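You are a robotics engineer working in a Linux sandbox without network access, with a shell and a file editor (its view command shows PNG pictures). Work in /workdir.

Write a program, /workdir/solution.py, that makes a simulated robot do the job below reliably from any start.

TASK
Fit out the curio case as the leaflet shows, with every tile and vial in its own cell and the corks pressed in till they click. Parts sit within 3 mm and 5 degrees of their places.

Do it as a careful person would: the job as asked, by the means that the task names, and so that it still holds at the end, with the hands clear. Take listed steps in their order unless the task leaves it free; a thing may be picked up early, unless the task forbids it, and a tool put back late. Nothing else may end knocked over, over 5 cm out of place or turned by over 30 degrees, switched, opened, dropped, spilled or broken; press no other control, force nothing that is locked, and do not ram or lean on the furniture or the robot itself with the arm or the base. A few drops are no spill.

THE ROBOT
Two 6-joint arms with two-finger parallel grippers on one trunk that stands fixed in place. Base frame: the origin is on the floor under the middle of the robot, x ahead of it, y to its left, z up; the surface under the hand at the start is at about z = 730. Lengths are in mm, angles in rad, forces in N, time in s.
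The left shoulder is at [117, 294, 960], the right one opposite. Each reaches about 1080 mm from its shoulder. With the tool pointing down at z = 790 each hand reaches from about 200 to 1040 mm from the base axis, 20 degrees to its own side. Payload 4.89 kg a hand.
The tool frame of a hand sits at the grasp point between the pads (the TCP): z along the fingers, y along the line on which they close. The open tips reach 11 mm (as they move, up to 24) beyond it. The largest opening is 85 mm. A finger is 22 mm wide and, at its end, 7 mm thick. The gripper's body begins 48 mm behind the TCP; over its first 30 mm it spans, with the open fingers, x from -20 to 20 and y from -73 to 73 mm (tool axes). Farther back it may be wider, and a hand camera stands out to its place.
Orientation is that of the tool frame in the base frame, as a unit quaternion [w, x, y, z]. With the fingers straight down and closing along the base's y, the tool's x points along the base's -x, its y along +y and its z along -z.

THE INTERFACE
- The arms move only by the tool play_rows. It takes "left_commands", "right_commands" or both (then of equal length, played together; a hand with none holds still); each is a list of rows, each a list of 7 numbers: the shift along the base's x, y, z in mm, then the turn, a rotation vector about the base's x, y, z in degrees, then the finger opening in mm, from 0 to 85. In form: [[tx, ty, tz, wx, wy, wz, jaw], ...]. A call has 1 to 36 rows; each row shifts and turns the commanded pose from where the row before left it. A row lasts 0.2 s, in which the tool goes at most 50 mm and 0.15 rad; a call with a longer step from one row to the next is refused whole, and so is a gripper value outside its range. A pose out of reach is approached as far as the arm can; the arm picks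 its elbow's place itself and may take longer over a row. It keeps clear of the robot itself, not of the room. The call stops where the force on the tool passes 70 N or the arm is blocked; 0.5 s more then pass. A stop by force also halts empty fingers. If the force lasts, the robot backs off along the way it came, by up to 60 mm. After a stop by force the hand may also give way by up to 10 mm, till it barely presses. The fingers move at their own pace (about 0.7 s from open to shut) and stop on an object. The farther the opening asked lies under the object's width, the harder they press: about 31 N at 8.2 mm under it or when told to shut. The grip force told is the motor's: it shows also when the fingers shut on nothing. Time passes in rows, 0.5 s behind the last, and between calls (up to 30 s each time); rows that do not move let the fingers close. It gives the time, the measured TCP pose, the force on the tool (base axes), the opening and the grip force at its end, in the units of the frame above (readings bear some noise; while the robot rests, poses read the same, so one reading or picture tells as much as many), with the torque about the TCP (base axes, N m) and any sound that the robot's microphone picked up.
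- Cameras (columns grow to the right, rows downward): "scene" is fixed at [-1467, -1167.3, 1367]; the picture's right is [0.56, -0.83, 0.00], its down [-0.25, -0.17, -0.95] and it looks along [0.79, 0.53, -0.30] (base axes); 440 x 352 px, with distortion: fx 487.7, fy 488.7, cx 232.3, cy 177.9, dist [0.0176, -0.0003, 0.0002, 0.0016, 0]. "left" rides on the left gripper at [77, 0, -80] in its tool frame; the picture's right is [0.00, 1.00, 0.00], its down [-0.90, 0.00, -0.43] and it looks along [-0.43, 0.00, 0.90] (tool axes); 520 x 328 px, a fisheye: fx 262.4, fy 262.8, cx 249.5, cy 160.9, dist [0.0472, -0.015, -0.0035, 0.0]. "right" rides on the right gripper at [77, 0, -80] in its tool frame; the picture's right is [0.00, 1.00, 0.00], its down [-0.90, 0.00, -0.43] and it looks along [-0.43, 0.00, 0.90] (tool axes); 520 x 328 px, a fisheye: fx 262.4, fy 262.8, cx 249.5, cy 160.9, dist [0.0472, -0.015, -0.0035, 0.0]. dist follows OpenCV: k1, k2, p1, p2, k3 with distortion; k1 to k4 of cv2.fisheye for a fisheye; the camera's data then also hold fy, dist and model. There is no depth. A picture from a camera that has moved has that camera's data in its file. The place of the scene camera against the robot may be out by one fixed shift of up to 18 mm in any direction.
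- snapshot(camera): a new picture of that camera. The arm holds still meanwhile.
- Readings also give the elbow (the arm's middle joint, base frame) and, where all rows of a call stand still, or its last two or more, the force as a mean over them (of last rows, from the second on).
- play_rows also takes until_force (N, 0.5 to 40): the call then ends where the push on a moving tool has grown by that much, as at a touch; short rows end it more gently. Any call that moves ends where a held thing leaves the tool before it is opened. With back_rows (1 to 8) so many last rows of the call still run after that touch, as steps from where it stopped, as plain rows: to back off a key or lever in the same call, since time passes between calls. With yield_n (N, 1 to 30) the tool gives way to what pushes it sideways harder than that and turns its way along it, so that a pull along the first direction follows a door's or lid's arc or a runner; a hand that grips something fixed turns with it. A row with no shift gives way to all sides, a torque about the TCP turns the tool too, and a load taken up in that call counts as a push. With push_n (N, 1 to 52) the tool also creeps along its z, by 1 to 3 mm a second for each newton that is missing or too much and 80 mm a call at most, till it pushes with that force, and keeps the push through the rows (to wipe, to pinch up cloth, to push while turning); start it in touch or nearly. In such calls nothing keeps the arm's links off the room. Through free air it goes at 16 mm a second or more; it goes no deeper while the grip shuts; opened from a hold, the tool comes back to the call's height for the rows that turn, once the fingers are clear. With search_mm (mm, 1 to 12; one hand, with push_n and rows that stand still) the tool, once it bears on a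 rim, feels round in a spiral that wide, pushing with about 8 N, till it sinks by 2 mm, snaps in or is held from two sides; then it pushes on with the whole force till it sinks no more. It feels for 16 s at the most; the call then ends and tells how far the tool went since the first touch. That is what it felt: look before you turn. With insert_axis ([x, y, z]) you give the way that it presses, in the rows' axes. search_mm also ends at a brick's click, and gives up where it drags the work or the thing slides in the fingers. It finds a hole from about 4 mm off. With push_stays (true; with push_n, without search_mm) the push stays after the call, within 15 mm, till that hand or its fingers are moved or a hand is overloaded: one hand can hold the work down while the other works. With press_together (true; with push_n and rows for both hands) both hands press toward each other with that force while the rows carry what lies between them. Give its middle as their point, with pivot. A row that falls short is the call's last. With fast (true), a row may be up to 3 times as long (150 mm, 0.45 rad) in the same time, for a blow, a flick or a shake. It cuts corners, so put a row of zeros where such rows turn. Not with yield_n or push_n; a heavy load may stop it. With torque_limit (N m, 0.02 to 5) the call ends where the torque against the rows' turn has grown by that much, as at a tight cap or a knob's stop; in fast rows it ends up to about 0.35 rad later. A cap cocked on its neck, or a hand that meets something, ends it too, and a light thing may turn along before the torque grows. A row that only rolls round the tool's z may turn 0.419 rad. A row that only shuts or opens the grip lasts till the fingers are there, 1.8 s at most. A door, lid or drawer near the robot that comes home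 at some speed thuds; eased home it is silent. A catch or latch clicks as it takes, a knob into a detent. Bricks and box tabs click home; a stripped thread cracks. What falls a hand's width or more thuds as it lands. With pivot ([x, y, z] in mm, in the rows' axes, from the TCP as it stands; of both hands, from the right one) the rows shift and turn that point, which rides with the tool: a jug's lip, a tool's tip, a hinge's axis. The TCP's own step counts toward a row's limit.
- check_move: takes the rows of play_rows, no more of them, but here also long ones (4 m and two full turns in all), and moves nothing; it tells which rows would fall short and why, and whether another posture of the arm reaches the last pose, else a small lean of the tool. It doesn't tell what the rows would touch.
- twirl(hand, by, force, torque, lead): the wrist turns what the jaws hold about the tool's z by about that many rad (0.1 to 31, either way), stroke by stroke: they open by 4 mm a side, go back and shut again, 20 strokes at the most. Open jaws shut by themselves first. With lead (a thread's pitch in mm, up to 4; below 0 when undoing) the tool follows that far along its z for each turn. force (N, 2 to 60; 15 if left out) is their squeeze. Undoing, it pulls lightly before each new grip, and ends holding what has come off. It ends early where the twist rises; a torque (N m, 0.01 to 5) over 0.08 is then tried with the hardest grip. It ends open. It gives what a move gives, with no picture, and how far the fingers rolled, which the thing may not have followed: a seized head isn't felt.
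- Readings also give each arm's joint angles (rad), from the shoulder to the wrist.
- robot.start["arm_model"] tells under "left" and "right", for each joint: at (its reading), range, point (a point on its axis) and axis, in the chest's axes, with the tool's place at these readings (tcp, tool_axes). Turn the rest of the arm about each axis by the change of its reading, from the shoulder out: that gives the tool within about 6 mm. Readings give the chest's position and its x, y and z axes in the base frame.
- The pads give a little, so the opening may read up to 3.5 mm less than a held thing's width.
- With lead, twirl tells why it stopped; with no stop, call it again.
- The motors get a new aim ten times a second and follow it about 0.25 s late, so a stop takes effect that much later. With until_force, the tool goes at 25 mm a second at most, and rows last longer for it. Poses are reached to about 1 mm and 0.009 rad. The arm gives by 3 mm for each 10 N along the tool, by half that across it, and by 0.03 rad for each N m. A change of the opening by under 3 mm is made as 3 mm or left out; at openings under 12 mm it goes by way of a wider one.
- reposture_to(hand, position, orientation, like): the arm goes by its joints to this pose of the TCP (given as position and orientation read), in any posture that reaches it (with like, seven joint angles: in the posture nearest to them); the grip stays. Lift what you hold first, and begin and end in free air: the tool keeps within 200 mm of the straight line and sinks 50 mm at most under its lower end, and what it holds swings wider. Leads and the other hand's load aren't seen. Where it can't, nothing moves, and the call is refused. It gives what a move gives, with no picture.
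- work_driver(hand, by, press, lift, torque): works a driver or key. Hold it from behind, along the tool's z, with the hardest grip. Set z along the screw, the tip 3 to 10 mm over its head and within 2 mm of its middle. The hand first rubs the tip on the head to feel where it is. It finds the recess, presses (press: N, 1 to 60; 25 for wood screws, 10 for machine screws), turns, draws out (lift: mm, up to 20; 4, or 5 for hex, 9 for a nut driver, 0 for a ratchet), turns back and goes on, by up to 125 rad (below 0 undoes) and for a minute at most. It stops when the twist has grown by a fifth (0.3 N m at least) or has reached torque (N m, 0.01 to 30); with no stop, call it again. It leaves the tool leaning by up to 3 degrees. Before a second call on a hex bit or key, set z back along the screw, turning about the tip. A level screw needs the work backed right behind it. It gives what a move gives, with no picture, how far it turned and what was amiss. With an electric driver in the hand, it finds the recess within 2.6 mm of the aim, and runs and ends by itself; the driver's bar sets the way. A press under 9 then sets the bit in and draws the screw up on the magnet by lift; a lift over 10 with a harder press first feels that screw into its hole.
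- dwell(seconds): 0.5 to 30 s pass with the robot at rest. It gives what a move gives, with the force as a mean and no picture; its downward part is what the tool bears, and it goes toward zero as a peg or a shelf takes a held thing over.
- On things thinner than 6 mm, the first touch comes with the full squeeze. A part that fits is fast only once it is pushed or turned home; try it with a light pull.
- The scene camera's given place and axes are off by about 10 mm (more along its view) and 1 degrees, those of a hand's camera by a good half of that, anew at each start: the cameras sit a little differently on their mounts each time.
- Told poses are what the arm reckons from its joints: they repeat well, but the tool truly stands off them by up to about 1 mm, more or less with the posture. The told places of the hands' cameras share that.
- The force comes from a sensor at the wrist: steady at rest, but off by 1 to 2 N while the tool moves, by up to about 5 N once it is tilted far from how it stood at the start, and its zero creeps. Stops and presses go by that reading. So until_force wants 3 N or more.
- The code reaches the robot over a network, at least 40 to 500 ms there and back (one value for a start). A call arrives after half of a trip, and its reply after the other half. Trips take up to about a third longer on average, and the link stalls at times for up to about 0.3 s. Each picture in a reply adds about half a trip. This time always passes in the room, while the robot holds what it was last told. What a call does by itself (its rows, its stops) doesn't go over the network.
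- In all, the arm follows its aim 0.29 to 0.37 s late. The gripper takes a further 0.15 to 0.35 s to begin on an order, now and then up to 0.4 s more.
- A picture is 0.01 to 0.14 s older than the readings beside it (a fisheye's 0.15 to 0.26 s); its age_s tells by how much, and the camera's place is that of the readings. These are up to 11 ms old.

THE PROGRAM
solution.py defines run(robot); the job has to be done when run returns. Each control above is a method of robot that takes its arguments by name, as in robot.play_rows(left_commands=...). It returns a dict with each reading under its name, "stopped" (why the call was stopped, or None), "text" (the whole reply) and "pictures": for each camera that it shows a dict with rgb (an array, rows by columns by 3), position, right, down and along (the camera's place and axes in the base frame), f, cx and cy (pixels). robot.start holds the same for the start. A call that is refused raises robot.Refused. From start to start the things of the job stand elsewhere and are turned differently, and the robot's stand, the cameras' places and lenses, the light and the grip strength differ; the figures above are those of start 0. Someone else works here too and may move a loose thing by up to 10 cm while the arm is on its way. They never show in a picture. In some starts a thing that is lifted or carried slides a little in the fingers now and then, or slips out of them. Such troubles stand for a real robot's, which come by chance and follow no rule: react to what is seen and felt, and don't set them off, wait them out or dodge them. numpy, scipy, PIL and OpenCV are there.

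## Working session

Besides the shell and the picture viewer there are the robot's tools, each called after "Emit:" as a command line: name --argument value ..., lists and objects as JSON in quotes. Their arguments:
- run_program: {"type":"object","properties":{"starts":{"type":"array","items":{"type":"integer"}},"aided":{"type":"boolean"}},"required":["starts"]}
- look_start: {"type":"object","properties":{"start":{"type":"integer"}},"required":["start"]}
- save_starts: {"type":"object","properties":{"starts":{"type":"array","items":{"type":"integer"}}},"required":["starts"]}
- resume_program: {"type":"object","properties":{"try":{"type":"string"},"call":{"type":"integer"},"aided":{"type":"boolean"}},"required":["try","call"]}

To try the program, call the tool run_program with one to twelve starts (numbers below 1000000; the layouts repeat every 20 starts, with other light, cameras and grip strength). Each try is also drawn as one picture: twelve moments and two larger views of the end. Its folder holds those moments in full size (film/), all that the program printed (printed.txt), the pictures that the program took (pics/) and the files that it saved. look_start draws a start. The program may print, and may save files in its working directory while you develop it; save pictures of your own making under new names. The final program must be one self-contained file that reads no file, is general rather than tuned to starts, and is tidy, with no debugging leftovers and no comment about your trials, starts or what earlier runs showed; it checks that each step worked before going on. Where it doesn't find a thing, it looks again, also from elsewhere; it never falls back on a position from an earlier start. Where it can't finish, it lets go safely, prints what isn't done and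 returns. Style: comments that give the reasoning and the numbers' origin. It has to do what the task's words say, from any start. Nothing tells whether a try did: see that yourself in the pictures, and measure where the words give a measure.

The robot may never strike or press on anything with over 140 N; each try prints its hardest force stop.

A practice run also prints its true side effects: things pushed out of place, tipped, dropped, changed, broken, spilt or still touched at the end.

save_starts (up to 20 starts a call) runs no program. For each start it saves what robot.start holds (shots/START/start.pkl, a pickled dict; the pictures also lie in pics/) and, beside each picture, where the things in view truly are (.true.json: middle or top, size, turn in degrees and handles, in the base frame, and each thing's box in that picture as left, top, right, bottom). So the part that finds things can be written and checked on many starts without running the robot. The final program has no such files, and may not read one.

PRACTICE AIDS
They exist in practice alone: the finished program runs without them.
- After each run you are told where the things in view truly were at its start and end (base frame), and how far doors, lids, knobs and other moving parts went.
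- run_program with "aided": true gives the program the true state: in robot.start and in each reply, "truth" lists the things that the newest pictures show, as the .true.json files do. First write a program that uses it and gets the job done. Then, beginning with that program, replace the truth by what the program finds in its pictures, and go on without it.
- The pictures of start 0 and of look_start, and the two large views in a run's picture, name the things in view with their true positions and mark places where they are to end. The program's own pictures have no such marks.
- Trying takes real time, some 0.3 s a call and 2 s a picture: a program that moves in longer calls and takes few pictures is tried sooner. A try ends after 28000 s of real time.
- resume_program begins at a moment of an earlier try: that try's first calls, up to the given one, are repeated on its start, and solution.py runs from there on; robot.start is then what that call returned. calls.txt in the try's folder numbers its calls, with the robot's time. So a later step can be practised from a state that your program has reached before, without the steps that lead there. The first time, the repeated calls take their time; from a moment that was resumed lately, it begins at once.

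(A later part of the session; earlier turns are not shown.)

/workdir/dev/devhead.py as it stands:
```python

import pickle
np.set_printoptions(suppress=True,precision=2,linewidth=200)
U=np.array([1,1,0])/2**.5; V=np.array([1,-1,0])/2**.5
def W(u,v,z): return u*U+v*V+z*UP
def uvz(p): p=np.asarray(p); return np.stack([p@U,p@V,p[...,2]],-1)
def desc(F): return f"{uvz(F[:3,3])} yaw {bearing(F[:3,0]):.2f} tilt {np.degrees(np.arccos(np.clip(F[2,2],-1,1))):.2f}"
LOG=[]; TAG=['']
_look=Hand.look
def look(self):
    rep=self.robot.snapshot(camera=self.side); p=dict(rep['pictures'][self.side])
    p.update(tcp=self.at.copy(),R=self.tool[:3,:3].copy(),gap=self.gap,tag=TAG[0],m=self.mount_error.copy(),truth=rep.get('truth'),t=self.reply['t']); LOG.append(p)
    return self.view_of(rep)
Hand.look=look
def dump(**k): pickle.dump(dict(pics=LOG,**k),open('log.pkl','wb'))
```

```bash
cd /workdir; ls; wc -l src/* dev/*.py; cat dev/mk.sh; cat src/a_head.py src/b_view.py
```

```text
__pycache__
dev
montage.py
pics
runs
shots
solution.py
src
start0
truths.txt
  103 src/a_head.py
  285 src/b_view.py
  154 src/c_hand.py
  177 src/d_case.py
  146 src/e_parts.py
   74 src/f_leaflet.py
   39 dev/base.py
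   31 dev/cal0.py
   37 dev/cam.py
   15 dev/devhead.py
   59 dev/dims.py
   24 dev/lib.py
   18 dev/orth.py
   20 dev/show.py
   21 dev/t1.py
   16 dev/t2.py
   26 dev/t3.py
   14 dev/t4.py
    6 dev/t5.py
   25 dev/x1.py
   44 dev/x2.py
   65 dev/x3.py
 1399 total
#!/bin/bash
# build solution.py from the sources (+ an optional experiment that overrides run)
cat /workdir/src/[a-z]_*.py > /workdir/solution.py
if [ -n "$1" ]; then cat /workdir/dev/devhead.py "$@" >> /workdir/solution.py; fi
python3 -m py_compile /workdir/solution.py
"""Fit out the curio case as its leaflet shows."""
from itertools import permutations

import cv2
import numpy as np
from scipy.ndimage import gaussian_filter1d
from scipy.optimize import least_squares, linear_sum_assignment
from scipy.spatial.transform import Rotation

# ----------------------------------------------------------------------------------------------
# The kit, in mm, as measured on calibrated close pictures. The case's frame lies in the middle of
# its rim, x along its length, z up.
# ----------------------------------------------------------------------------------------------
PITCH = 50.0                       # from cell to cell: 46 of room and 4 of divider
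CASE_OUT = (106.0, 81.0)           # half sizes of the rim, outside ...
CASE_IN = (98.0, 73.0)             # ... and inside
FLOOR_Z, MAT_Z = -20.0, -24.0      # the case's floor and the mat it stands on
SOCKET_Z = -6.0                    # top of the white blocks that take the vials
SOCKET_HALF, RING_R, HOLE_R = 21.8, 17.7, 12.4
CELLS = [(x, y) for y in (PITCH, 0.0, -PITCH) for x in PITCH * np.array([1.5, 0.5, -0.5, -1.5])]
LONG_HALF, SHORT_HALF = 101.0, 76.0
DIVIDER_T, DIVIDER_H = 4.0, 20.0
TILE_HALF, TILE_H = 22.0, 14.0
VIAL_R, VIAL_H = 12.0, 52.0
PIGMENT_R, PIGMENT_H, LABEL_FOOT = 10.8, 36.0, 17.0
CORK_R, CORK_H, CORK_HEAD = 8.8, 16.0, 8.0
WOOD_TINT, CORK_TINT = np.array([0.28, 0.0, -0.28]), np.array([0.33, 0.02, -0.35])
PLAN_SCALE = 0.445                 # of the leaflet's picture from above
TABLE_Z = 730.0                    # the task's rough figure; only where the first search starts
UP = np.array([0.0, 0.0, 1.0])


class Trouble(Exception):
    """A step has not worked out."""


# ----------------------------------------------------------------------------------------------
# Poses are 4 x 4 matrices; angles are in degrees.
# ----------------------------------------------------------------------------------------------
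def pose(position=(0, 0, 0), rotation=None):
    out = np.eye(4)
    out[:3, 3] = position
    if rotation is not None:
        out[:3, :3] = rotation
    return out


def turn(*rotvec):
    return Rotation.from_rotvec(rotvec, degrees=True).as_matrix()


def rotvec_of(rotation):
    return Rotation.from_matrix(rotation).as_rotvec(degrees=True)


def flat_pose(x, y, z, yaw):
    return pose((x, y, z), turn(0, 0, yaw))


def nudge(six):
    """The pose of three shifts and a rotation vector."""
    return pose(six[:3], turn(*six[3:]))


def moved(frame, shift):
    """The frame shifted along the base's axes."""
    return pose(frame[:3, 3] + shift, frame[:3, :3])


def carry(frame, points):
    return np.asarray(points, float) @ frame[:3, :3].T + frame[:3, 3]


def local(frame, points):
    return (np.asarray(points, float) - frame[:3, 3]) @ frame[:3, :3]


def bearing(vector):
    return np.degrees(np.arctan2(vector[1], vector[0]))


def wrap(angle, period=360.0):
    return (angle + period / 2) % period - period / 2


def heading(yaw):
    return turn(0, 0, yaw)[:, 0]


def tool_axes(yaw, lean=0.0):
    """Fingers down, the camera looking toward yaw; lean swings the fingers that way too."""
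    return turn(0, 0, yaw) @ turn(0, -lean, 0) @ np.diag([-1.0, 1.0, -1.0])


def tip_length(gap):
    """How far the fingertips reach beyond the TCP: they swing on 57 mm links, 24 shut, 11 open."""
    return np.sqrt(57.15 ** 2 - (gap / 2 - 5) ** 2) - 32.6


def box_corners(xs, ys, zs):
    return np.array([(x, y, z) for x in xs for y in ys for z in zs], float)


# ----------------------------------------------------------------------------------------------
# Pictures
# ----------------------------------------------------------------------------------------------
class View:
    """A hand camera's fisheye picture with the pose that it was taken from."""

    def __init__(self, picture, tool, gap, mount_error):
        self.rgb = np.asarray(picture["rgb"], np.float32)
        self.focal = np.array([picture["f"], picture.get("fy", picture["f"])])
        self.centre = np.array([picture["cx"], picture["cy"]])
        self.dist = np.asarray(picture.get("dist", np.zeros(4)))[:4]
        u, _, vt = np.linalg.svd(np.stack([picture[k] for k in ("right", "down", "along")], 1))
        self.told = pose(picture["position"], u @ vt)
        self.tool, self.gap = tool, gap
        self.correct(mount_error)

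    def correct(self, mount_error):
        self.camera = self.told @ mount_error
        self.eye = self.camera[:3, 3]
        self.clear = self.clear_pixels()

    def stretch(self, angle):
        return 1 + sum(k * angle ** (2 * i + 2) for i, k in enumerate(self.dist))

    def project(self, points, camera=None):
        camera = self.camera if camera is None else camera
        seen = local(camera, points)
        off_axis = np.maximum(np.hypot(seen[..., 0], seen[..., 1]), 1e-9)
        # Beyond 1.3 rad, outside the picture, the lens polynomial would fold back.
        angle = np.arctan2(off_axis, seen[..., 2])
        scale = angle * self.stretch(np.minimum(angle, 1.3)) / off_axis
        return seen[..., :2] * scale[..., None] * self.focal + self.centre

    def rays(self, pixels):
        """Unit rays in the camera's own axes."""
        flat = (np.asarray(pixels, float) - self.centre) / self.focal
        radius = np.maximum(np.linalg.norm(flat, axis=-1), 1e-9)
        angle = radius
        for _ in range(6):
            angle = radius / self.stretch(angle)
        return np.concatenate([flat * (np.sin(angle) / radius)[..., None],
                               np.cos(angle)[..., None]], -1)

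    def clear_pixels(self):
        """Where the picture shows the room: not the gripper, not the lens's black corners."""
        height, width = self.rgb.shape[:2]
        mask = np.zeros((height, width), np.uint8)
        cv2.circle(mask, tuple(int(c) for c in self.centre), int(1.08 * self.focal[0]), 1, -1)
        inner, tip = self.gap / 2, tip_length(self.gap)
        finger = np.vstack([box_corners((-12, 12), (inner - 0.5, inner + 8), (tip + 1,)),
                            box_corners((-12, 12), (inner - 0.5, inner + 15), (tip - 10, tip - 42))])
        links = np.vstack([box_corners((-15, 15), (inner - 0.5, inner + 22), (tip - 40,)),
                           box_corners((-20, 20), (inner, inner + 33), (tip - 50,)),
                           box_corners((-20, 20), (min(inner, 10), 64), (-60,))])
        body = box_corners((-38, 38), (-45, 45), (-62, -70))
        for part in (finger, finger * (1, -1, 1), links, links * (1, -1, 1), body):
            # The middles of all edges go in too, since the lens bends straight lines.
            outline = self.project(carry(self.tool, (part[:, None] + part[None]).reshape(-1, 3) / 2))
            cv2.fillConvexPoly(mask, cv2.convexHull(np.round(outline).astype(np.int32)), 0)
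        mask[:2], mask[-2:], mask[:, :2], mask[:, -2:] = 0, 0, 0, 0
        return mask

    def sample(self, pixels):
        """Colours at a two-dimensional array of pixels, and which of them are clear."""
        pixels = np.ascontiguousarray(pixels, np.float32)
        return (np.maximum(cv2.remap(self.rgb, pixels, None, cv2.INTER_CUBIC), 0),
                cv2.remap(self.clear, pixels, None, cv2.INTER_NEAREST) > 0)

    def colours(self, points):
        """The colours of those points that can be seen."""
        colours, clear = self.sample(self.project(points)[None])
        return colours[clear]


class TopView:
    """A picture redrawn true to scale on a frame's x-y plane: columns along x, rows along y."""

    def __init__(self, view, frame, half_x, half_y, step=1.0):
        self.frame, self.step = frame, step
        self.x, self.y = np.meshgrid(np.arange(-half_x, half_x + step / 2, step),
                                     np.arange(-half_y, half_y + step / 2, step))
        self.points = carry(frame, np.stack([self.x, self.y, 0 * self.x], -1))
        self.rgb, self.clear = view.sample(view.project(self.points))

    def mean(self, image, shape, size):
        """At each place, the image's mean over shape(x, y), which reaches size mm from there."""
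        ticks = np.arange(-np.ceil(size / self.step), np.ceil(size / self.step) + 1) * self.step
        kernel = shape(*np.meshgrid(ticks, ticks)).astype(np.float32)
        return cv2.filter2D(image.astype(np.float32), -1, kernel / kernel.sum())

    def ring_mean(self, image, inner, outer):
        return self.mean(image, lambda x, y: (np.hypot(x, y) >= inner) & (np.hypot(x, y) <= outer),
                         outer)

    def against_ground(self):
        """Each place's brightness over that of the ground round it, and how unlike the ground it
        is, from 0 to 1. The ground is the median over 130 mm, wider than any part with its shadow."""
        filled = np.where(self.clear[..., None], self.rgb, np.median(self.rgb[self.clear], axis=0))
        ground = cv2.medianBlur(np.clip(filled, 0, 255).astype(np.uint8), int(65 / self.step) * 2 + 1)
        ratio = (brightness(self.rgb) + 4) / (brightness(ground) + 4)
        unlike = np.maximum(distance(tint(self.rgb), tint(ground + 0.0)) / 0.25, np.abs(np.log(ratio)) / 0.6)
        return ratio, np.minimum(unlike, 1.0)

    def peaks(self, score, least, apart, most):
        """Row and column of the score's highest peaks."""
        score, found = score.copy(), []
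        while len(found) < most and score.max() > least:
            at = np.unravel_index(score.argmax(), score.shape)
            found.append(at)
            score[np.hypot(self.x - self.x[at], self.y - self.y[at]) < apart] = -np.inf
        return found


def brightness(rgb):
    return rgb.mean(-1)


def tint(rgb):
    """A colour without its brightness, so that shade and exposure drop out."""
    return (rgb + 4) / (brightness(rgb)[..., None] + 4) - 1


def distance(a, b):
    return np.linalg.norm(a - b, axis=-1)


# ----------------------------------------------------------------------------------------------
# Outlines, and fitting them to the edges in pictures. An outline is an array (n, 2, 3): points on
# a thing's edges, each with the edge's direction, running anticlockwise round the face it bounds.
# ----------------------------------------------------------------------------------------------
def line(start, end, spacing=2.5):
    start, end = np.array(start, float), np.array(end, float)
    length = distance(start, end)
    count = max(2, int(length / spacing))
    points = start + (np.arange(count)[:, None] + 0.5) / count * (end - start)
    return np.stack([points, np.tile((end - start) / length, (count, 1))], 1)


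def rectangle(half_x, half_y, centre=(0, 0, 0), spacing=2.5, corner=2.0):
    """Its four sides, short of the corners, which blur rounds off."""
    x, y, a, b = half_x, half_y, half_x - corner, half_y - corner
    sides = [((x, -b), (x, b)), ((a, y), (-a, y)), ((-x, b), (-x, -b)), ((-a, -y), (a, -y))]
    return np.vstack([line(np.r_[p, 0] + centre, np.r_[q, 0] + centre, spacing) for p, q in sides])


def circle(radius, centre=(0, 0, 0), count=40):
    angle = np.arange(count) * 2 * np.pi / count
    cos, sin = np.cos(angle), np.sin(angle)
    return np.stack([radius * np.stack([cos, sin, 0 * cos], 1) + centre,
                     np.stack([-sin, cos, 0 * cos], 1)], 1)


def box_outline(eye, half_x, half_y, height):
    """A box seen from the eye, above it: its top's far edges, its top's near edges, and the edges
    that end the side faces in view."""
    corners = np.array([(half_x, -half_y), (half_x, half_y), (-half_x, half_y), (-half_x, -half_y)])
    shows = [eye[0] > half_x, eye[1] > half_y, eye[0] < -half_x, eye[1] < -half_y]
    far, near, sides = ([np.zeros((0, 2, 3))] for _ in range(3))
    for i in range(4):
        start, end = np.r_[corners[i], 0], np.r_[corners[(i + 1) % 4], 0]
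        length = distance(start, end)
        inset = (end - start) / length
        foot = line(start + inset, end - inset, min(2.0, length / 12))
        (near if shows[i] else far).append(foot + [height * UP, 0 * UP])
        if shows[i]:
            sides.append(foot)
        if shows[i] != shows[i - 1]:
            ends = (start + (height - 1) * UP, start + UP)
            sides.append(line(*(ends if shows[i] else ends[::-1])))
    return np.vstack(far), np.vstack(near), np.vstack(sides)


def cylinder_outline(eye, radius, low, high, top_radius=None):
    """An upright cylinder's silhouette as seen from above, from the eye."""
    toward = bearing(eye)
    spread = np.degrees(np.arccos(radius / max(np.hypot(*eye[:2]), radius)))
    top, foot = circle(top_radius or radius, (0, 0, high)), circle(radius, (0, 0, low))
    near = np.abs(wrap(bearing(foot[:, 0].T) - toward)) < spread
    lines = [top[~near], foot[near]]
    if spread > 45:
        down, up = radius * heading(toward - spread), radius * heading(toward + spread)
        lines += [line(down + high * UP, down + low * UP), line(up + low * UP, up + high * UP)]
    return np.vstack(lines)


def place(frame, outline):
    return np.stack([carry(frame, outline[:, 0]), outline[:, 1] @ frame[:3, :3].T], 1)


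class Edges:
    """The edges that a picture shows within reach (mm) of an outline.

    Colours are read across the outline, from inside to outside, and the steepest step is the edge.
    If inside(colours) tells how much a colour is like the thing's own, only its fall counts.
    """

    def __init__(self, view, outline, reach, inside=None, least=3.0):
        points, along = outline[:, 0], outline[:, 1]
        sight = points - view.eye
        self.depth = np.linalg.norm(sight, axis=1)
        across = np.cross(sight, along)
        across /= np.linalg.norm(across, axis=1, keepdims=True)
        # Steps of a quarter pixel; two more pixels on each side feed the smoothing.
        step = np.median(self.depth) / view.focal[0] / 4
        count = int(reach / step) + 8
        offsets = np.arange(-count, count + 1) * step
        colours, clear = view.sample(view.project(points[:, None] + offsets[:, None] * across[:, None]))
        if inside is None:
            slope = np.linalg.norm(gaussian_filter1d(colours, 2.0, axis=1, order=1), axis=2)
        else:
            slope = -gaussian_filter1d(inside(colours), 2.0, axis=1, order=1)
        # Only true peaks count, and of two alike the nearer one.
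        peak = (slope >= np.roll(slope, 1, 1)) & (slope > np.roll(slope, -1, 1))
        merit = slope * peak * (np.abs(offsets) <= reach) * (1 - 0.4 * (offsets / reach) ** 2)
        rows, best = np.arange(len(points)), np.clip(merit.argmax(1), 1, 2 * count - 1)
        before, top, after = (slope[rows, best + k] for k in (-1, 0, 1))
        shift = 0.5 * (before - after) / np.minimum(before - 2 * top + after, -1e-6)
        self.view, self.outline, self.seen = view, outline, clear.all(1)
        self.across, self.slope, self.step = across, slope * clear, step
        self.found = self.seen & (merit[rows, best] * 4 > least)
        edge = points + (offsets[best] + np.clip(shift, -1, 1) * step)[:, None] * across
        rays = local(view.camera, edge)
        self.rays = rays / np.linalg.norm(rays, axis=1, keepdims=True)

    def votes(self, shifts):
        """How much edge lies under the outline for each of many ways to shift its points."""
        index = np.round((shifts * self.across).sum(-1) / self.step).astype(int) + self.slope.shape[1] // 2
        strength = np.sqrt(np.maximum(self.slope, 0))
        return strength[np.arange(len(strength)), np.clip(index, 0, strength.shape[1] - 1)].sum(-1)

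    def misses(self, outline, camera=None):
        """By how many mm the rays to the found edges pass the outline as it now lies."""
        camera = self.view.camera if camera is None else camera
        outline = outline[self.found]
        across = np.cross(outline[:, 0] - camera[:3, 3], outline[:, 1])
        across /= np.linalg.norm(across, axis=1, keepdims=True)
        return ((self.rays[self.found] @ camera[:3, :3].T) * across).sum(1) * self.depth[self.found]


def slide_outline(view, frame, outlines, reach, swing):
    """Try all shifts within reach, and turns within swing, in the frame's plane; keep the best.
    This does not get caught on the wrong one of two parallel edges, as a fit may."""
    ticks = np.linspace(-1, 1, 17)
    tries = box_corners(reach * ticks, reach * ticks, np.unique(swing * ticks[::2]))
    votes = np.zeros(len(tries))
    for outline, inside in outlines(view, frame):
        if len(outline):
            round_z = np.radians(np.cross(UP, outline[:, 0]))
            shifts = tries[:, None] * (1, 1, 0) + tries[:, None, 2:] * round_z
            edges = Edges(view, place(frame, outline), 1.5 * reach, inside)
            votes += edges.votes(shifts @ frame[:3, :3].T)
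    x, y, yaw = tries[votes.argmax()]
    return frame @ flat_pose(x, y, 0, yaw)


def fit_outline(views, frame, outlines, freedom, reaches, shift=None):
    """Move a frame till its outlines lie on the pictures' edges.

    outlines(view, frame) lists (outline in the frame, inside or None). freedom holds the spread
    expected of each of the six shifts and turns, 0 for none; shift(frame, six) applies them.
    Gives the frame and the share of the visible outline that lies on an edge.
    """
    shift = shift or (lambda base, six: base @ nudge(six))
    freedom = np.array(freedom, float)
    free, start, six, share = freedom > 0, frame, np.zeros(6), 0.0
    for reach in reaches:
        sets = [(outline, Edges(view, place(frame, outline), reach, inside))
                for view in views for outline, inside in outlines(view, frame) if len(outline)]
        seen = sum(edges.seen.sum() for _, edges in sets)
        if sum(edges.found.sum() for _, edges in sets) < 12:
            return frame, 0.0

        def misses(values):
            six[free] = values
            now = shift(start, six)
            return np.concatenate([edges.misses(place(now, outline)) for outline, edges in sets]
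                                  + [0.3 * values / freedom[free]])

        fit = least_squares(misses, six[free], loss="cauchy", f_scale=max(0.25, reach / 8))
        pixel = 4 * sets[0][1].step
        share = (np.abs(misses(fit.x)[:-free.sum()]) < max(0.6, 0.8 * pixel)).sum() / max(seen, 25)
        frame = shift(start, six)
    return frame, share
```

```bash
cd /workdir; cat src/c_hand.py src/d_case.py
```

```text
# ----------------------------------------------------------------------------------------------
# The arm
# ----------------------------------------------------------------------------------------------
class Hand:
    """One arm with its gripper, force sensor and camera."""

    def __init__(self, robot, side):
        self.robot, self.side = robot, side
        self.read(robot.start)
        self.aim = self.tool.copy()           # the commanded pose, as well as it is known
        self.jaw = min(85.0, self.gap)
        self.mount_error = np.eye(4)
        self.first_view = self.view_of(robot.start)
        self.mount = np.linalg.inv(self.tool) @ self.first_view.told
        model = robot.start["arm_model"][side]
        chest = pose(robot.start["chest position"], np.array(robot.start["chest axes"]).T)
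        self.joint_points = carry(chest, model["point"])
        self.joint_axes = np.array(model["axis"]) @ chest[:3, :3].T
        self.joint_zero, self.joint_range = np.array(model["at"]), np.array(model["range"])
        self.model_tool = chest @ pose(model["tcp"], np.array(model["tool_axes"]).T)

    def read(self, reply):
        w, x, y, z = reply[self.side + "_orientation"]
        self.tool = pose(reply[self.side + "_position"], Rotation.from_quat([x, y, z, w]).as_matrix())
        self.at = self.tool[:3, 3]
        self.gap = reply[self.side + "_finger_gap"]
        self.joints = np.array(reply[self.side + "_joint angles"])
        self.force = np.array(reply.get(self.side + "_mean force", reply[self.side + "_ft_force"]))
        self.moment = np.array(reply[self.side + "_moment"])
        self.reply = reply

    def view_of(self, reply):
        return View(reply["pictures"][self.side], self.tool, self.gap, self.mount_error)

    def look(self):
        return self.view_of(self.robot.snapshot(camera=self.side))

    # -- reach ---------------------------------------------------------------------------------
    def forward(self, joints):
        """The tool's pose at these joint angles, and how each joint would move it."""
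        link, axes, points = np.eye(4), [], []
        for point, axis, angle in zip(self.joint_points, self.joint_axes, joints - self.joint_zero):
            axes.append(link[:3, :3] @ axis)
            points.append(carry(link, point))
            rotation = cv2.Rodrigues(axis * angle)[0]
            link = link @ pose(point - rotation @ point, rotation)
        tool = link @ self.model_tool
        return tool, np.hstack([np.cross(axes, tool[:3, 3] - np.array(points)),
                                200 * np.array(axes)]).T

    def posture(self, target):
        """The joint angles for a pose, or None if it can't be reached with room to spare."""
        # Start as the arm stood at first, swung round to the target and with the wrist unwound.
        joints = self.joint_zero.copy()
        swing = np.radians(wrap(bearing(target[:3, 3] - self.joint_points[0])
                                - bearing(self.model_tool[:3, 3] - self.joint_points[0])))
        joints[0] += swing * self.joint_axes[0, 2]
        yaw = np.radians(bearing(target[:3, 1]) - bearing(self.model_tool[:3, 1]))
        joints[6] = wrap(joints[6] + (yaw - swing) * self.joint_axes[6, 2], 2 * np.pi)
        for _ in range(25):
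            tool, slopes = self.forward(joints)
            error = np.r_[target[:3, 3] - tool[:3, 3],
                          200 * cv2.Rodrigues(target[:3, :3] @ tool[:3, :3].T)[0].ravel()]
            if np.abs(error).max() < 0.5:
                low, high = self.joint_range.T
                room = np.minimum(joints - low, high - joints)[high > low]
                # An elbow nearly straight leaves no reach for corrections.
                return joints if room.min() > 0.12 and joints[3] > 0.35 else None
            step = slopes.T @ np.linalg.solve(slopes @ slopes.T + 100 * np.eye(6), error)
            joints += step * min(1.0, 0.4 / np.abs(step).max())
        return None

    def reaches(self, *targets):
        return all(self.posture(target) is not None for target in targets)

    # -- moves ---------------------------------------------------------------------------------
    def play(self, steps, **options):
        """Play steps (shift and turn) with the jaw as it is set; gives why they stopped, or None."""
        for first in range(0, len(steps), 36):
            part = np.array(steps[first:first + 36], float)
            rows = [[*map(float, step), float(self.jaw)] for step in part]
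            self.read(self.robot.play_rows(**{self.side + "_commands": rows}, **options))
            if self.reply["stopped"] or "push_n" in options:
                self.aim = self.tool.copy()
                return self.reply["stopped"]
            for step in part:
                self.aim = pose(self.aim[:3, 3] + step[:3], turn(*step[3:]) @ self.aim[:3, :3])
        return None

    def steps_to(self, target, start=None, speed=30.0):
        """Straight steps of at most speed mm and 7 degrees (a row allows 50 and 8.6)."""
        start = self.aim if start is None else start
        whole = np.r_[target[:3, 3] - start[:3, 3], rotvec_of(target[:3, :3] @ start[:3, :3].T)]
        count = int(np.ceil(max(np.linalg.norm(whole[:3]) / speed, np.linalg.norm(whole[3:]) / 7, 1)))
        return [whole / count] * count

    def go(self, *targets, speed=30.0):
        """Through free air along these poses, then at rest long enough for a sharp picture."""
        steps, start = [], self.aim
        for target in targets:
            steps += self.steps_to(target, start, speed)
            start = target
        stopped = self.play(steps + [np.zeros(6)] * 2)
        error = self.error(targets[-1])
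        if stopped or np.abs(error[:3]).max() > 5 or np.abs(error[3:]).max() > 3:
            self.aim = self.tool.copy()
            raise Trouble(f"the arm did not get to its goal ({stopped or 'it fell short'})")
        # Readings scatter round the commanded pose, so they slowly put its bookkeeping right.
        self.aim = pose(self.aim[:3, 3] - 0.3 * error[:3], turn(*(-0.3 * error[3:])) @ self.aim[:3, :3])

    def trace(self, poses, **options):
        """One row to each of these poses, in touch with things; gives why it stopped, or None."""
        steps = [step for start, end in zip([self.aim] + poses, poses) for step in self.steps_to(end, start)]
        return self.play(steps + [np.zeros(6)] * 2, **options)

    def touch(self, target, force):
        """Slowly toward a pose, till the push has grown by that force; gives whether it has."""
        return bool(self.play(self.steps_to(target, speed=3.0), until_force=force))

    def rise(self, height):
        if self.aim[2, 3] < height - 2:
            self.go(moved(self.aim, (height - self.aim[2, 3]) * UP))

    def error(self, target):
        return np.r_[target[:3, 3] - self.at, rotvec_of(target[:3, :3] @ self.tool[:3, :3].T)]

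    def swing_to(self, target):
        """Go to a pose, turning the way round that keeps the wrist within its range."""
        goal = self.posture(target)
        if goal is None:
            raise Trouble("a pose is out of reach")
        if abs(goal[6] - self.joints[6]) < 2.0:
            return self.go(target)
        halfway = self.forward((goal + self.joints) / 2)[0]
        self.go(pose((self.at + target[:3, 3]) / 2, halfway[:3, :3]), target)

    def travel(self, target, clear_z):
        """Up to the height clear_z if below it, over to the target, and down to it."""
        self.rise(clear_z)
        self.swing_to(moved(target, max(0.0, clear_z - target[2, 3]) * UP))
        if target[2, 3] < clear_z:
            self.go(target)

    def set_jaw(self, opening):
        # The fingers start up to 0.75 s late and need 0.7 s for their whole way.
        self.jaw = float(np.clip(opening, 0, 85))
        self.play([np.zeros(6)] * 7)

    def looking_at(self, point, range_, yaw, lean):
        """The tool's pose that has the point in the middle of the picture, range_ mm away."""
        axes = tool_axes(yaw, lean)
        return pose(point - axes @ (self.mount[:3, 3] + range_ * self.mount[:3, 2]), axes)


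# ----------------------------------------------------------------------------------------------
# The case, which also serves to calibrate the hand camera
# ----------------------------------------------------------------------------------------------
def find_rings(view, frame, half, step):
    """Sockets on a plane: a coloured ring round a darker hole, on white. Gives (score, place)s."""
    top = TopView(view, frame, half, half, step)
    white = top.ring_mean(top.rgb, RING_R + 1.5, SOCKET_HALF)
    ring = top.ring_mean(top.rgb, HOLE_R + 1, RING_R - 1)
    hole = top.ring_mean(top.rgb, 0, HOLE_R - 1.5)
    # The same colour all the way round tells a ring from a patchwork of other things.
    spread = top.ring_mean((tint(top.rgb) ** 2).sum(-1), HOLE_R + 1, RING_R - 1) \
        - (top.ring_mean(tint(top.rgb), HOLE_R + 1, RING_R - 1) ** 2).sum(-1)
    colourful = np.minimum(distance(tint(ring), tint(white)), distance(tint(ring), tint(hole)))
    darker = 1 - brightness(hole) / np.maximum(white.min(-1), 10)
    score = np.clip(colourful - np.sqrt(np.abs(spread)), 0, 0.6) * np.clip(darker, 0, 1)
    score *= top.ring_mean(top.clear, 0, RING_R) > 0.97
    return [(score[at], top.points[at]) for at in top.peaks(score, 0.04, 30, 3)]


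def case_outline(sockets):
    rim = np.vstack([rectangle(*CASE_OUT, spacing=4), rectangle(*CASE_IN, spacing=4)])
    # Leave out the rim's inner edge where the slots break it, halfway between the cells.
    x, y = rim[:, 0, 0], rim[:, 0, 1]
    lengthwise = np.abs(rim[:, 1, 0]) > 0.5
    parts = [rim[np.abs(wrap(np.where(lengthwise, x, y + PITCH / 2), PITCH)) > 5]]
    for cell in sockets:
        centre = (*cell, SOCKET_Z)
        parts += [circle(RING_R, centre), circle(HOLE_R, centre),
                  rectangle(SOCKET_HALF, SOCKET_HALF, centre, spacing=4)]
    return np.vstack(parts)


def match_case(view, rings):
    """The case's pose and the sockets' cells that best explain three rings and the rim."""
    seen = rings[:, :2] @ (1, 1j)
    best = (0.0, None, None)
    for sockets in permutations(CELLS, 3):
        # Cells 6 to 11 would give the same case turned by 180 degrees.
        if sockets[0] not in CELLS[:6]:
            continue
        # As complex numbers, a turn and a scale are one factor. The scale tells how far along
        # their rays the rings really lie.
        cells = np.array(sockets) @ (1, 1j)
        factor, offset = np.polyfit(cells, seen, 1)
        if abs(abs(factor) - 1) > 0.2 or np.abs(factor * cells + offset - seen).max() > 6:
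            continue
        middle = view.eye + (np.array([offset.real, offset.imag, rings[0, 2]]) - view.eye) / abs(factor)
        frame = flat_pose(*(middle - SOCKET_Z * UP), np.angle(factor, deg=True))
        frame, share = fit_outline([view], frame, lambda *_: [(case_outline(sockets), None)],
                                   (8, 8, 20, 1, 1, 5), (5, 3, 2))
        best = max(best, (share, frame, sockets), key=lambda found: found[0])
    return best


def calibrate(views, case, sockets):
    """Solve for the camera's error on its mount and the case's pose, from views all round it."""
    def unpack(values):
        return nudge(values[:6]), case @ nudge(np.r_[values[6:9], 0, 0, values[9]])

    def solve(misses, values, scale):
        # The task puts the mount within about 6 mm and 0.6 degrees; that is a weak prior.
        return least_squares(lambda v: np.r_[misses(v), 0.2 * v[:6] / (6, 6, 6, 0.6, 0.6, 0.6)],
                             values, loss="cauchy", f_scale=scale).x

    # First from the rings' middles, which are found even when the camera is 15 mm out.
    centres = np.array([(*cell, SOCKET_Z) for cell in sockets])
    sightings = [(view, centre, view.project(found[0][1]))
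                 for view in views for centre in centres
                 for found in [find_rings(view, case @ pose(centre), 42, 0.7)]
                 if found and distance(found[0][1], carry(case, centre)) < 22]
    if len(sightings) < 2 * len(views):
        raise Trouble("the case is not where it seemed to be")

    def ring_misses(values):
        mount_error, frame = unpack(values)
        return np.concatenate([view.project(carry(frame, centre), view.told @ mount_error) - pixel
                               for view, centre, pixel in sightings])

    values = solve(ring_misses, np.zeros(10), 1.5)
    outline = case_outline(sockets)
    for reach in (2.5, 1.5):
        for view in views:
            view.correct(unpack(values)[0])
        sets = [Edges(view, place(unpack(values)[1], outline), reach, least=8) for view in views]

        def edge_misses(values):
            mount_error, frame = unpack(values)
            placed = place(frame, outline)
            return np.concatenate([edges.misses(placed, edges.view.told @ mount_error) for edges in sets])

        values = solve(edge_misses, values, 0.3)
    if np.median(np.abs(edge_misses(values))) > 0.4:
        raise Trouble("the pictures of the case do not agree")
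    for view in views:
        view.correct(unpack(values)[0])
    return unpack(values)


def spot_rings(view):
    """The likeliest sockets in a picture from afar, at whatever height they fit best."""
    best = []
    for z in TABLE_Z + 30 + np.array([0, -30, 30, -70, 70]):
        below = view.eye + view.camera[:3, 2] * (z - view.eye[2]) / min(view.camera[2, 2], -0.5)
        rings = find_rings(view, flat_pose(*below[:2], z, 0), 480, 2.0)
        best = max(best, rings, key=lambda found: sum(score for score, _ in found))
    return best


def outward(hand, point):
    """The bearing from the arm's foot to a point."""
    return bearing(point - hand.joint_points[0])


def look_from_afar(hand, point, height):
    """Look at a point from as steeply above as the arm can, keeping the hand at that height."""
    for lean in (-15, 0, 15, 30):
        target = hand.looking_at(point, 380, outward(hand, point), lean)
        target[2, 3] = max(target[2, 3], height)
        if hand.reaches(target):
            hand.travel(target, target[2, 3])
            return hand.look()
    return None


def find_case(hands):
    """Gives the hand that is to do the job, the case's rough pose and the sockets' cells."""
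    hints = sorted((ring for hand in hands for ring in spot_rings(hand.first_view)),
                   key=lambda ring: -ring[0])
    places = [point for _, point in hints[:3]]
    # If the first pictures give no lead, the whole half circle before the robot is scanned.
    places += [750 * heading(yaw) + (TABLE_Z + 30) * UP for yaw in (0, -30, 30, -60, 60, -90, 90)]
    height = min(hand.at[2] for hand in hands)
    for point in places:
        for _ in range(3):
            hand, other = sorted(hands, key=lambda h: distance(h.joint_points[0], point))
            park(other)
            view = look_from_afar(hand, point, height)
            rings = np.array([centre for _, centre in spot_rings(view)] if view else [])
            if len(rings) == 3:
                share, case, sockets = match_case(view, rings)
                if share > 0.5:
                    hand, other = sorted(hands, key=lambda h: distance(h.joint_points[0], case[:3, 3]))
                    park(other)
                    return hand, flat_pose(*case[:3, 3], bearing(case[:3, 0])), sockets
            if not len(rings):
                break
            point = rings[0]
    raise Trouble("the case was not found")


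def park(hand):
    """High up before its own shoulder, the idle hand is out of the other's way."""
    spot = hand.joint_points[0] + (380, 0, 0)
    spot[2] = max(hand.at[2], TABLE_Z + 350)
    if distance(hand.at, spot) > 60:
        hand.travel(pose(spot, tool_axes(0)), spot[2])


def measure_case(hand, case, sockets):
    """Calibrate on near and far views, from both ends and one side, upright and leaning."""
    facing = bearing(case[:3, 1])
    facing += 180 * (abs(wrap(facing - outward(hand, case[:3, 3]))) > 90)
    views = []
    for yaw, lean, range_ in ((90, -25, 250), (90, 0, 165), (0, 15, 230), (0, -25, 240),
                              (0, -8, 165), (-90, 0, 165), (-90, -25, 250)):
        for yaw in facing + yaw * np.array([1.0, 0.7, 0.4]):
            target = hand.looking_at(case[:3, 3], range_, yaw, lean)
            if hand.reaches(target):
                hand.travel(target, case[2, 3] + 100)
                views.append(hand.look())
                break
    if len(views) < 4:
        raise Trouble("the case is too far away to be seen from all sides")
    hand.mount_error, case = calibrate(views, case, sockets)
    return case, views
```

```bash
cd /workdir; cat src/e_parts.py src/f_leaflet.py
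```

```text
# ----------------------------------------------------------------------------------------------
# The parts. A part's frame lies in the middle of its foot, z up.
# ----------------------------------------------------------------------------------------------
TILE_FACE = rectangle(18, 18)[:, 0]              # where a tile shows its own colour ...
KNOB_FACE = circle(5, count=16)[:, 0]            # ... and where that of its knob


class Part:
    """A loose thing: how to know it, how to hold it, and its seat in the case's frame."""

    swing = 0              # how far a first estimate of it may be turned; 0 for round things
    period = 90            # the turn after which it is the same again
    leans = (0,)           # how far the fingers may lean when they hold it

    def __init__(self, name, seat):
        self.name, self.seat, self.frame = name, seat, None

    def fit(self, view, frame):
        """The part's frame, if it stands upright near that one, and the share of its outline seen."""
        frame = slide_outline(view, frame, self.outlines, 8, self.swing)
        frame, share = fit_outline([view], frame, self.outlines, (6, 6, 0, 0, 0, self.swing), (2.5, 1.5))
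        return frame, share * self.recognises(view, frame)

    def recognises(self, view, frame):
        return True

    def sightings(self, view, ground, free):
        """The frames of all such parts in a picture, the clearest first."""
        half = view.eye[2] - ground          # out to 45 degrees from straight down
        top = TopView(view, flat_pose(*view.eye[:2], ground + self.middle, 0), half, half, half / 220)
        found = [self.fit(view, flat_pose(*point[:2], ground, yaw))
                 for point, yaw in self.spot(top, top.clear & free(top.points))]
        return [frame for frame, share in sorted(found, key=lambda f: -f[1]) if share > self.least_share]


class Divider(Part):
    swing, period, middle, least_share = 2, 180, DIVIDER_H / 2, 0.6

    def __init__(self, name, seat, half):
        super().__init__(name, seat)
        self.half = half

    def outlines(self, view, frame):
        # Brown wood has less blue in it than anything it is seen against.
        far, _, sides = box_outline(local(frame, view.eye), self.half, DIVIDER_T / 2, DIVIDER_H)
        return [(np.vstack([far, sides]), lambda rgb: -rgb[..., 2])]

    def spot(self, top, free):
        """Dark brown streaks of the right length; from aside the ends look up to 16 mm longer."""
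        wood = (distance(tint(top.rgb), WOOD_TINT) < 0.3) & (top.against_ground()[0] < 0.85) & free
        count, labels = cv2.connectedComponents(np.uint8(top.ring_mean(wood, 0, 4) > 0.15))
        # A long one that runs out of sight must not pass for a short one.
        cut_off = top.ring_mean(top.clear, 0, 5) < 0.99
        for label in set(range(1, count)) - set(labels[cut_off]):
            points = top.points[wood & (labels == label)]
            if len(points) > 100:
                axis = np.linalg.eigh(np.cov(points.T))[1][:, -1]
                along = (points - points.mean(0)) @ axis
                if -8 < np.ptp(along) - 2 * self.half < 16:
                    yield points.mean(0) + axis * (along.max() + along.min()) / 2, bearing(axis)


class Tile(Part):
    swing, middle, least_share = 10, TILE_H / 2, 0.5

    def outlines(self, view, frame):
        # The sides are black, darker than both the top and the ground.
        eye = local(frame, view.eye)
        return [(outline[~self.behind_knob(eye, outline[:, 0])], inside) for outline, inside in
                zip(box_outline(eye, TILE_HALF, TILE_HALF, TILE_H),
                    (None, brightness, lambda rgb: -brightness(rgb)))]

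    @staticmethod
    def behind_knob(eye, points):
        """Which points the knob may hide; the knobs are up to 30 mm wide and 32 high."""
        hidden = np.zeros(len(points), bool)
        for z in TILE_H + np.arange(4, 33, 4):
            crossing = points + (eye - points) * ((z - points[:, 2]) / (eye[2] - points[:, 2]))[:, None]
            hidden |= np.hypot(crossing[:, 0], crossing[:, 1]) < 15
        return hidden

    def looks_in(self, view, frame):
        """The colours of face and knob, the ground beside the tile counting as 100; or None."""
        face = TILE_FACE + TILE_H * UP
        face = face[~self.behind_knob(local(frame, view.eye), face)]
        colours = [view.colours(carry(frame, points))
                   for points in (face, KNOB_FACE + (TILE_H + 18) * UP, circle(40)[:, 0])]
        if min(map(len, colours)) < 8:
            return None
        face, knob, ground = (np.median(found, axis=0) for found in colours)
        return np.array([face, knob]) * 100 / brightness(ground)

    def spot(self, top, free):
        """Patches of a tile's size that are unlike the ground, with ground round them."""
        _, unlike = top.against_ground()
        score = top.ring_mean(unlike, 12, TILE_HALF) - top.ring_mean(unlike, 36, 42)
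        score *= (top.ring_mean(top.clear, 0, 32) > 0.98) & free
        # A square's edges repeat every 90 degrees, so four times their bearing adds up.
        slope = cv2.Sobel(unlike, -1, 1, 0) + 1j * cv2.Sobel(unlike, -1, 0, 1)
        fourfold = np.abs(slope) * np.exp(4j * np.angle(slope))
        for at in top.peaks(score, 0.35, 40, 14):
            near = np.abs(np.hypot(top.x - top.x[at], top.y - top.y[at]) - 26) < 8
            yield top.points[at], np.angle(fourfold[near].sum(), deg=True) / 4


class Vial(Part):
    middle, least_share = (LABEL_FOOT + PIGMENT_H) / 2, 0.4

    def __init__(self, name, seat, colour):
        super().__init__(name, seat)
        self.colour = colour

    def outlines(self, view, frame):
        # The glass hardly shows; the pigment's top and the label of the same colour do.
        hue = self.colour / np.linalg.norm(self.colour)
        return [(cylinder_outline(local(frame, view.eye), VIAL_R, LABEL_FOOT, PIGMENT_H, PIGMENT_R),
                 lambda rgb: rgb @ hue)]

    def spot(self, top, free):
        return round_patches(top, alike(tint(top.rgb), self.colour) & free, VIAL_R)


class Cork(Part):
    middle, least_share = CORK_H - CORK_HEAD / 2, 0.7

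    def outlines(self, view, frame):
        return [(cylinder_outline(local(frame, view.eye), CORK_R, CORK_H - CORK_HEAD, CORK_H),
                 lambda rgb: rgb[..., 0] - rgb[..., 2])]

    def spot(self, top, free):
        return round_patches(top, alike(tint(top.rgb), CORK_TINT) & free, CORK_R)


def alike(tints, colour):
    """Which tints have a colour's hue and, though blur or glass may pale them, enough of it."""
    strength = tints @ colour / (colour @ colour)
    astray = distance(tints, strength[..., None] * colour) / np.linalg.norm(colour)
    return (strength > 0.4) & (astray < 0.3 * strength)


def round_patches(top, mask, radius):
    score = top.ring_mean(mask, 0, radius - 1) - 2 * top.ring_mean(mask, radius + 5, radius + 10)
    score *= top.ring_mean(top.clear, 0, radius + 3) > 0.97
    return [(top.points[at], 0.0) for at in top.peaks(score, 0.55, 2 * radius, 8)]


# ----------------------------------------------------------------------------------------------
# The leaflet, whose picture "from above" tells which tile goes where
# ----------------------------------------------------------------------------------------------
class Plan:
    """A four-cornered picture on the leaflet, read as if it showed the case from above."""

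    def __init__(self, view, corners, contour):
        # With the lens's bend taken out the sides are straight; sharp corners are where they meet.
        corners, contour = view.rays(corners), view.rays(contour)
        sides = np.cross(corners, np.roll(corners, -1, 0))
        nearest = np.abs(contour @ (sides / np.linalg.norm(sides, axis=1)[:, None]).T).argmin(1)
        sides = np.array([np.linalg.svd(contour[nearest == i][2:-2], full_matrices=False)[2][-1]
                          for i in range(4)])
        rays = np.cross(np.roll(sides, 1, 0), sides)
        rays /= np.linalg.norm(rays, axis=1, keepdims=True) * np.sign(rays[:, 2:])
        # Turn the list so that it begins with the bottom edge, from left to right.
        height = rays @ view.camera[2, :3]
        rays = np.roll(rays, -np.argmin(height + np.roll(height, -1)), 0)
        x, y = CASE_OUT
        self.view = view
        self.warp = cv2.getPerspectiveTransform(np.float32([(-x, -y), (x, -y), (x, y), (-x, y)]),
                                                np.float32(rays[:, :2] / rays[:, 2:]))
        # The bottom edge is level and of known length, which fixes its place in the room.
        ends = rays[:2] @ view.camera[:3, :3].T
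        ends /= np.abs(ends[:, 2:])
        ends = view.eye + ends * 2 * x * PLAN_SCALE / distance(*ends)
        self.frame = flat_pose(*ends.mean(0), bearing(ends[1] - ends[0]))
        # Seen from straight above, a cell looks the same upside down; seen aslant, it does not.
        grid = box_corners(np.arange(-18, 19, 2), np.arange(-18, 19, 2), (0,))
        cells = np.array([self.colours(cell, grid) for cell in CELLS])
        self.symmetry = 1 - np.abs(cells - cells[:, ::-1]).sum() \
            / np.abs(cells - cells.mean(1, keepdims=True)).sum()

    def colours(self, cell, points):
        rays = np.c_[points[:, :2] + cell, np.ones(len(points))] @ self.warp.T
        return self.view.sample(self.view.project(rays, np.eye(4))[None])[0][0]

    def looks(self, cell):
        return np.array([np.median(self.colours(cell, points), axis=0) for points in (TILE_FACE, KNOB_FACE)])

    def socket_match(self, cells, colours):
        """From -1 to 1: how well the hues of rings in these cells agree with the sockets'."""
        ring = circle((RING_R + HOLE_R) / 2)[:, 0]
        corners = box_corners((-18, 18), (-18, 18), (0,))
        hues = np.array([tint(self.colours(cell, ring).mean(0)) - tint(self.colours(cell, corners).mean(0))
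                         for cell in cells])
        return np.min((hues * colours).sum(1) / np.linalg.norm(colours, axis=1)
                      / np.maximum(np.linalg.norm(hues, axis=1), 0.08))


def spot_plan(view):
    """The picture on white paper that is most like a plan of the case, or None."""
    paper = cv2.morphologyEx(cv2.blur(view.rgb.min(-1), (3, 3)), cv2.MORPH_CLOSE, np.ones((151, 151)))
    plans = []
    for level in (0.55, 0.7):
        ink = cv2.morphologyEx(np.uint8(brightness(view.rgb) < level * paper), cv2.MORPH_CLOSE, np.ones((3, 3)))
        for contour in cv2.findContours(ink, cv2.RETR_LIST, cv2.CHAIN_APPROX_NONE)[0]:
            hull = cv2.convexHull(contour, clockwise=True)
            corners = cv2.approxPolyDP(hull, 0.04 * cv2.arcLength(hull, True), True)[:, 0]
            if len(corners) == 4 and cv2.contourArea(contour) > max(900, 0.85 * cv2.contourArea(hull)) \
                    and view.clear[contour[:, 0, 1], contour[:, 0, 0]].all():
                plans.append(Plan(view, corners, contour[:, 0]))
    return max((plan for plan in plans if plan.symmetry > 0.15), key=lambda plan: plan.symmetry, default=None)


def traits(looks):
    """Numbers to compare a set of tiles by, from the colours of their faces and knobs. Each tile
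    counts only against the rest of its set, since print is paler than paint and lit otherwise."""
    looks = np.array(looks)
    both = np.concatenate([tint(looks), 0.4 * np.log(brightness(looks) + 4)[..., None]], -1)
    both = ((both - both.mean(0)) * [[1.0], [0.6]]).reshape(len(looks), -1)
    return both / np.sqrt((both ** 2).sum(1).mean())
```

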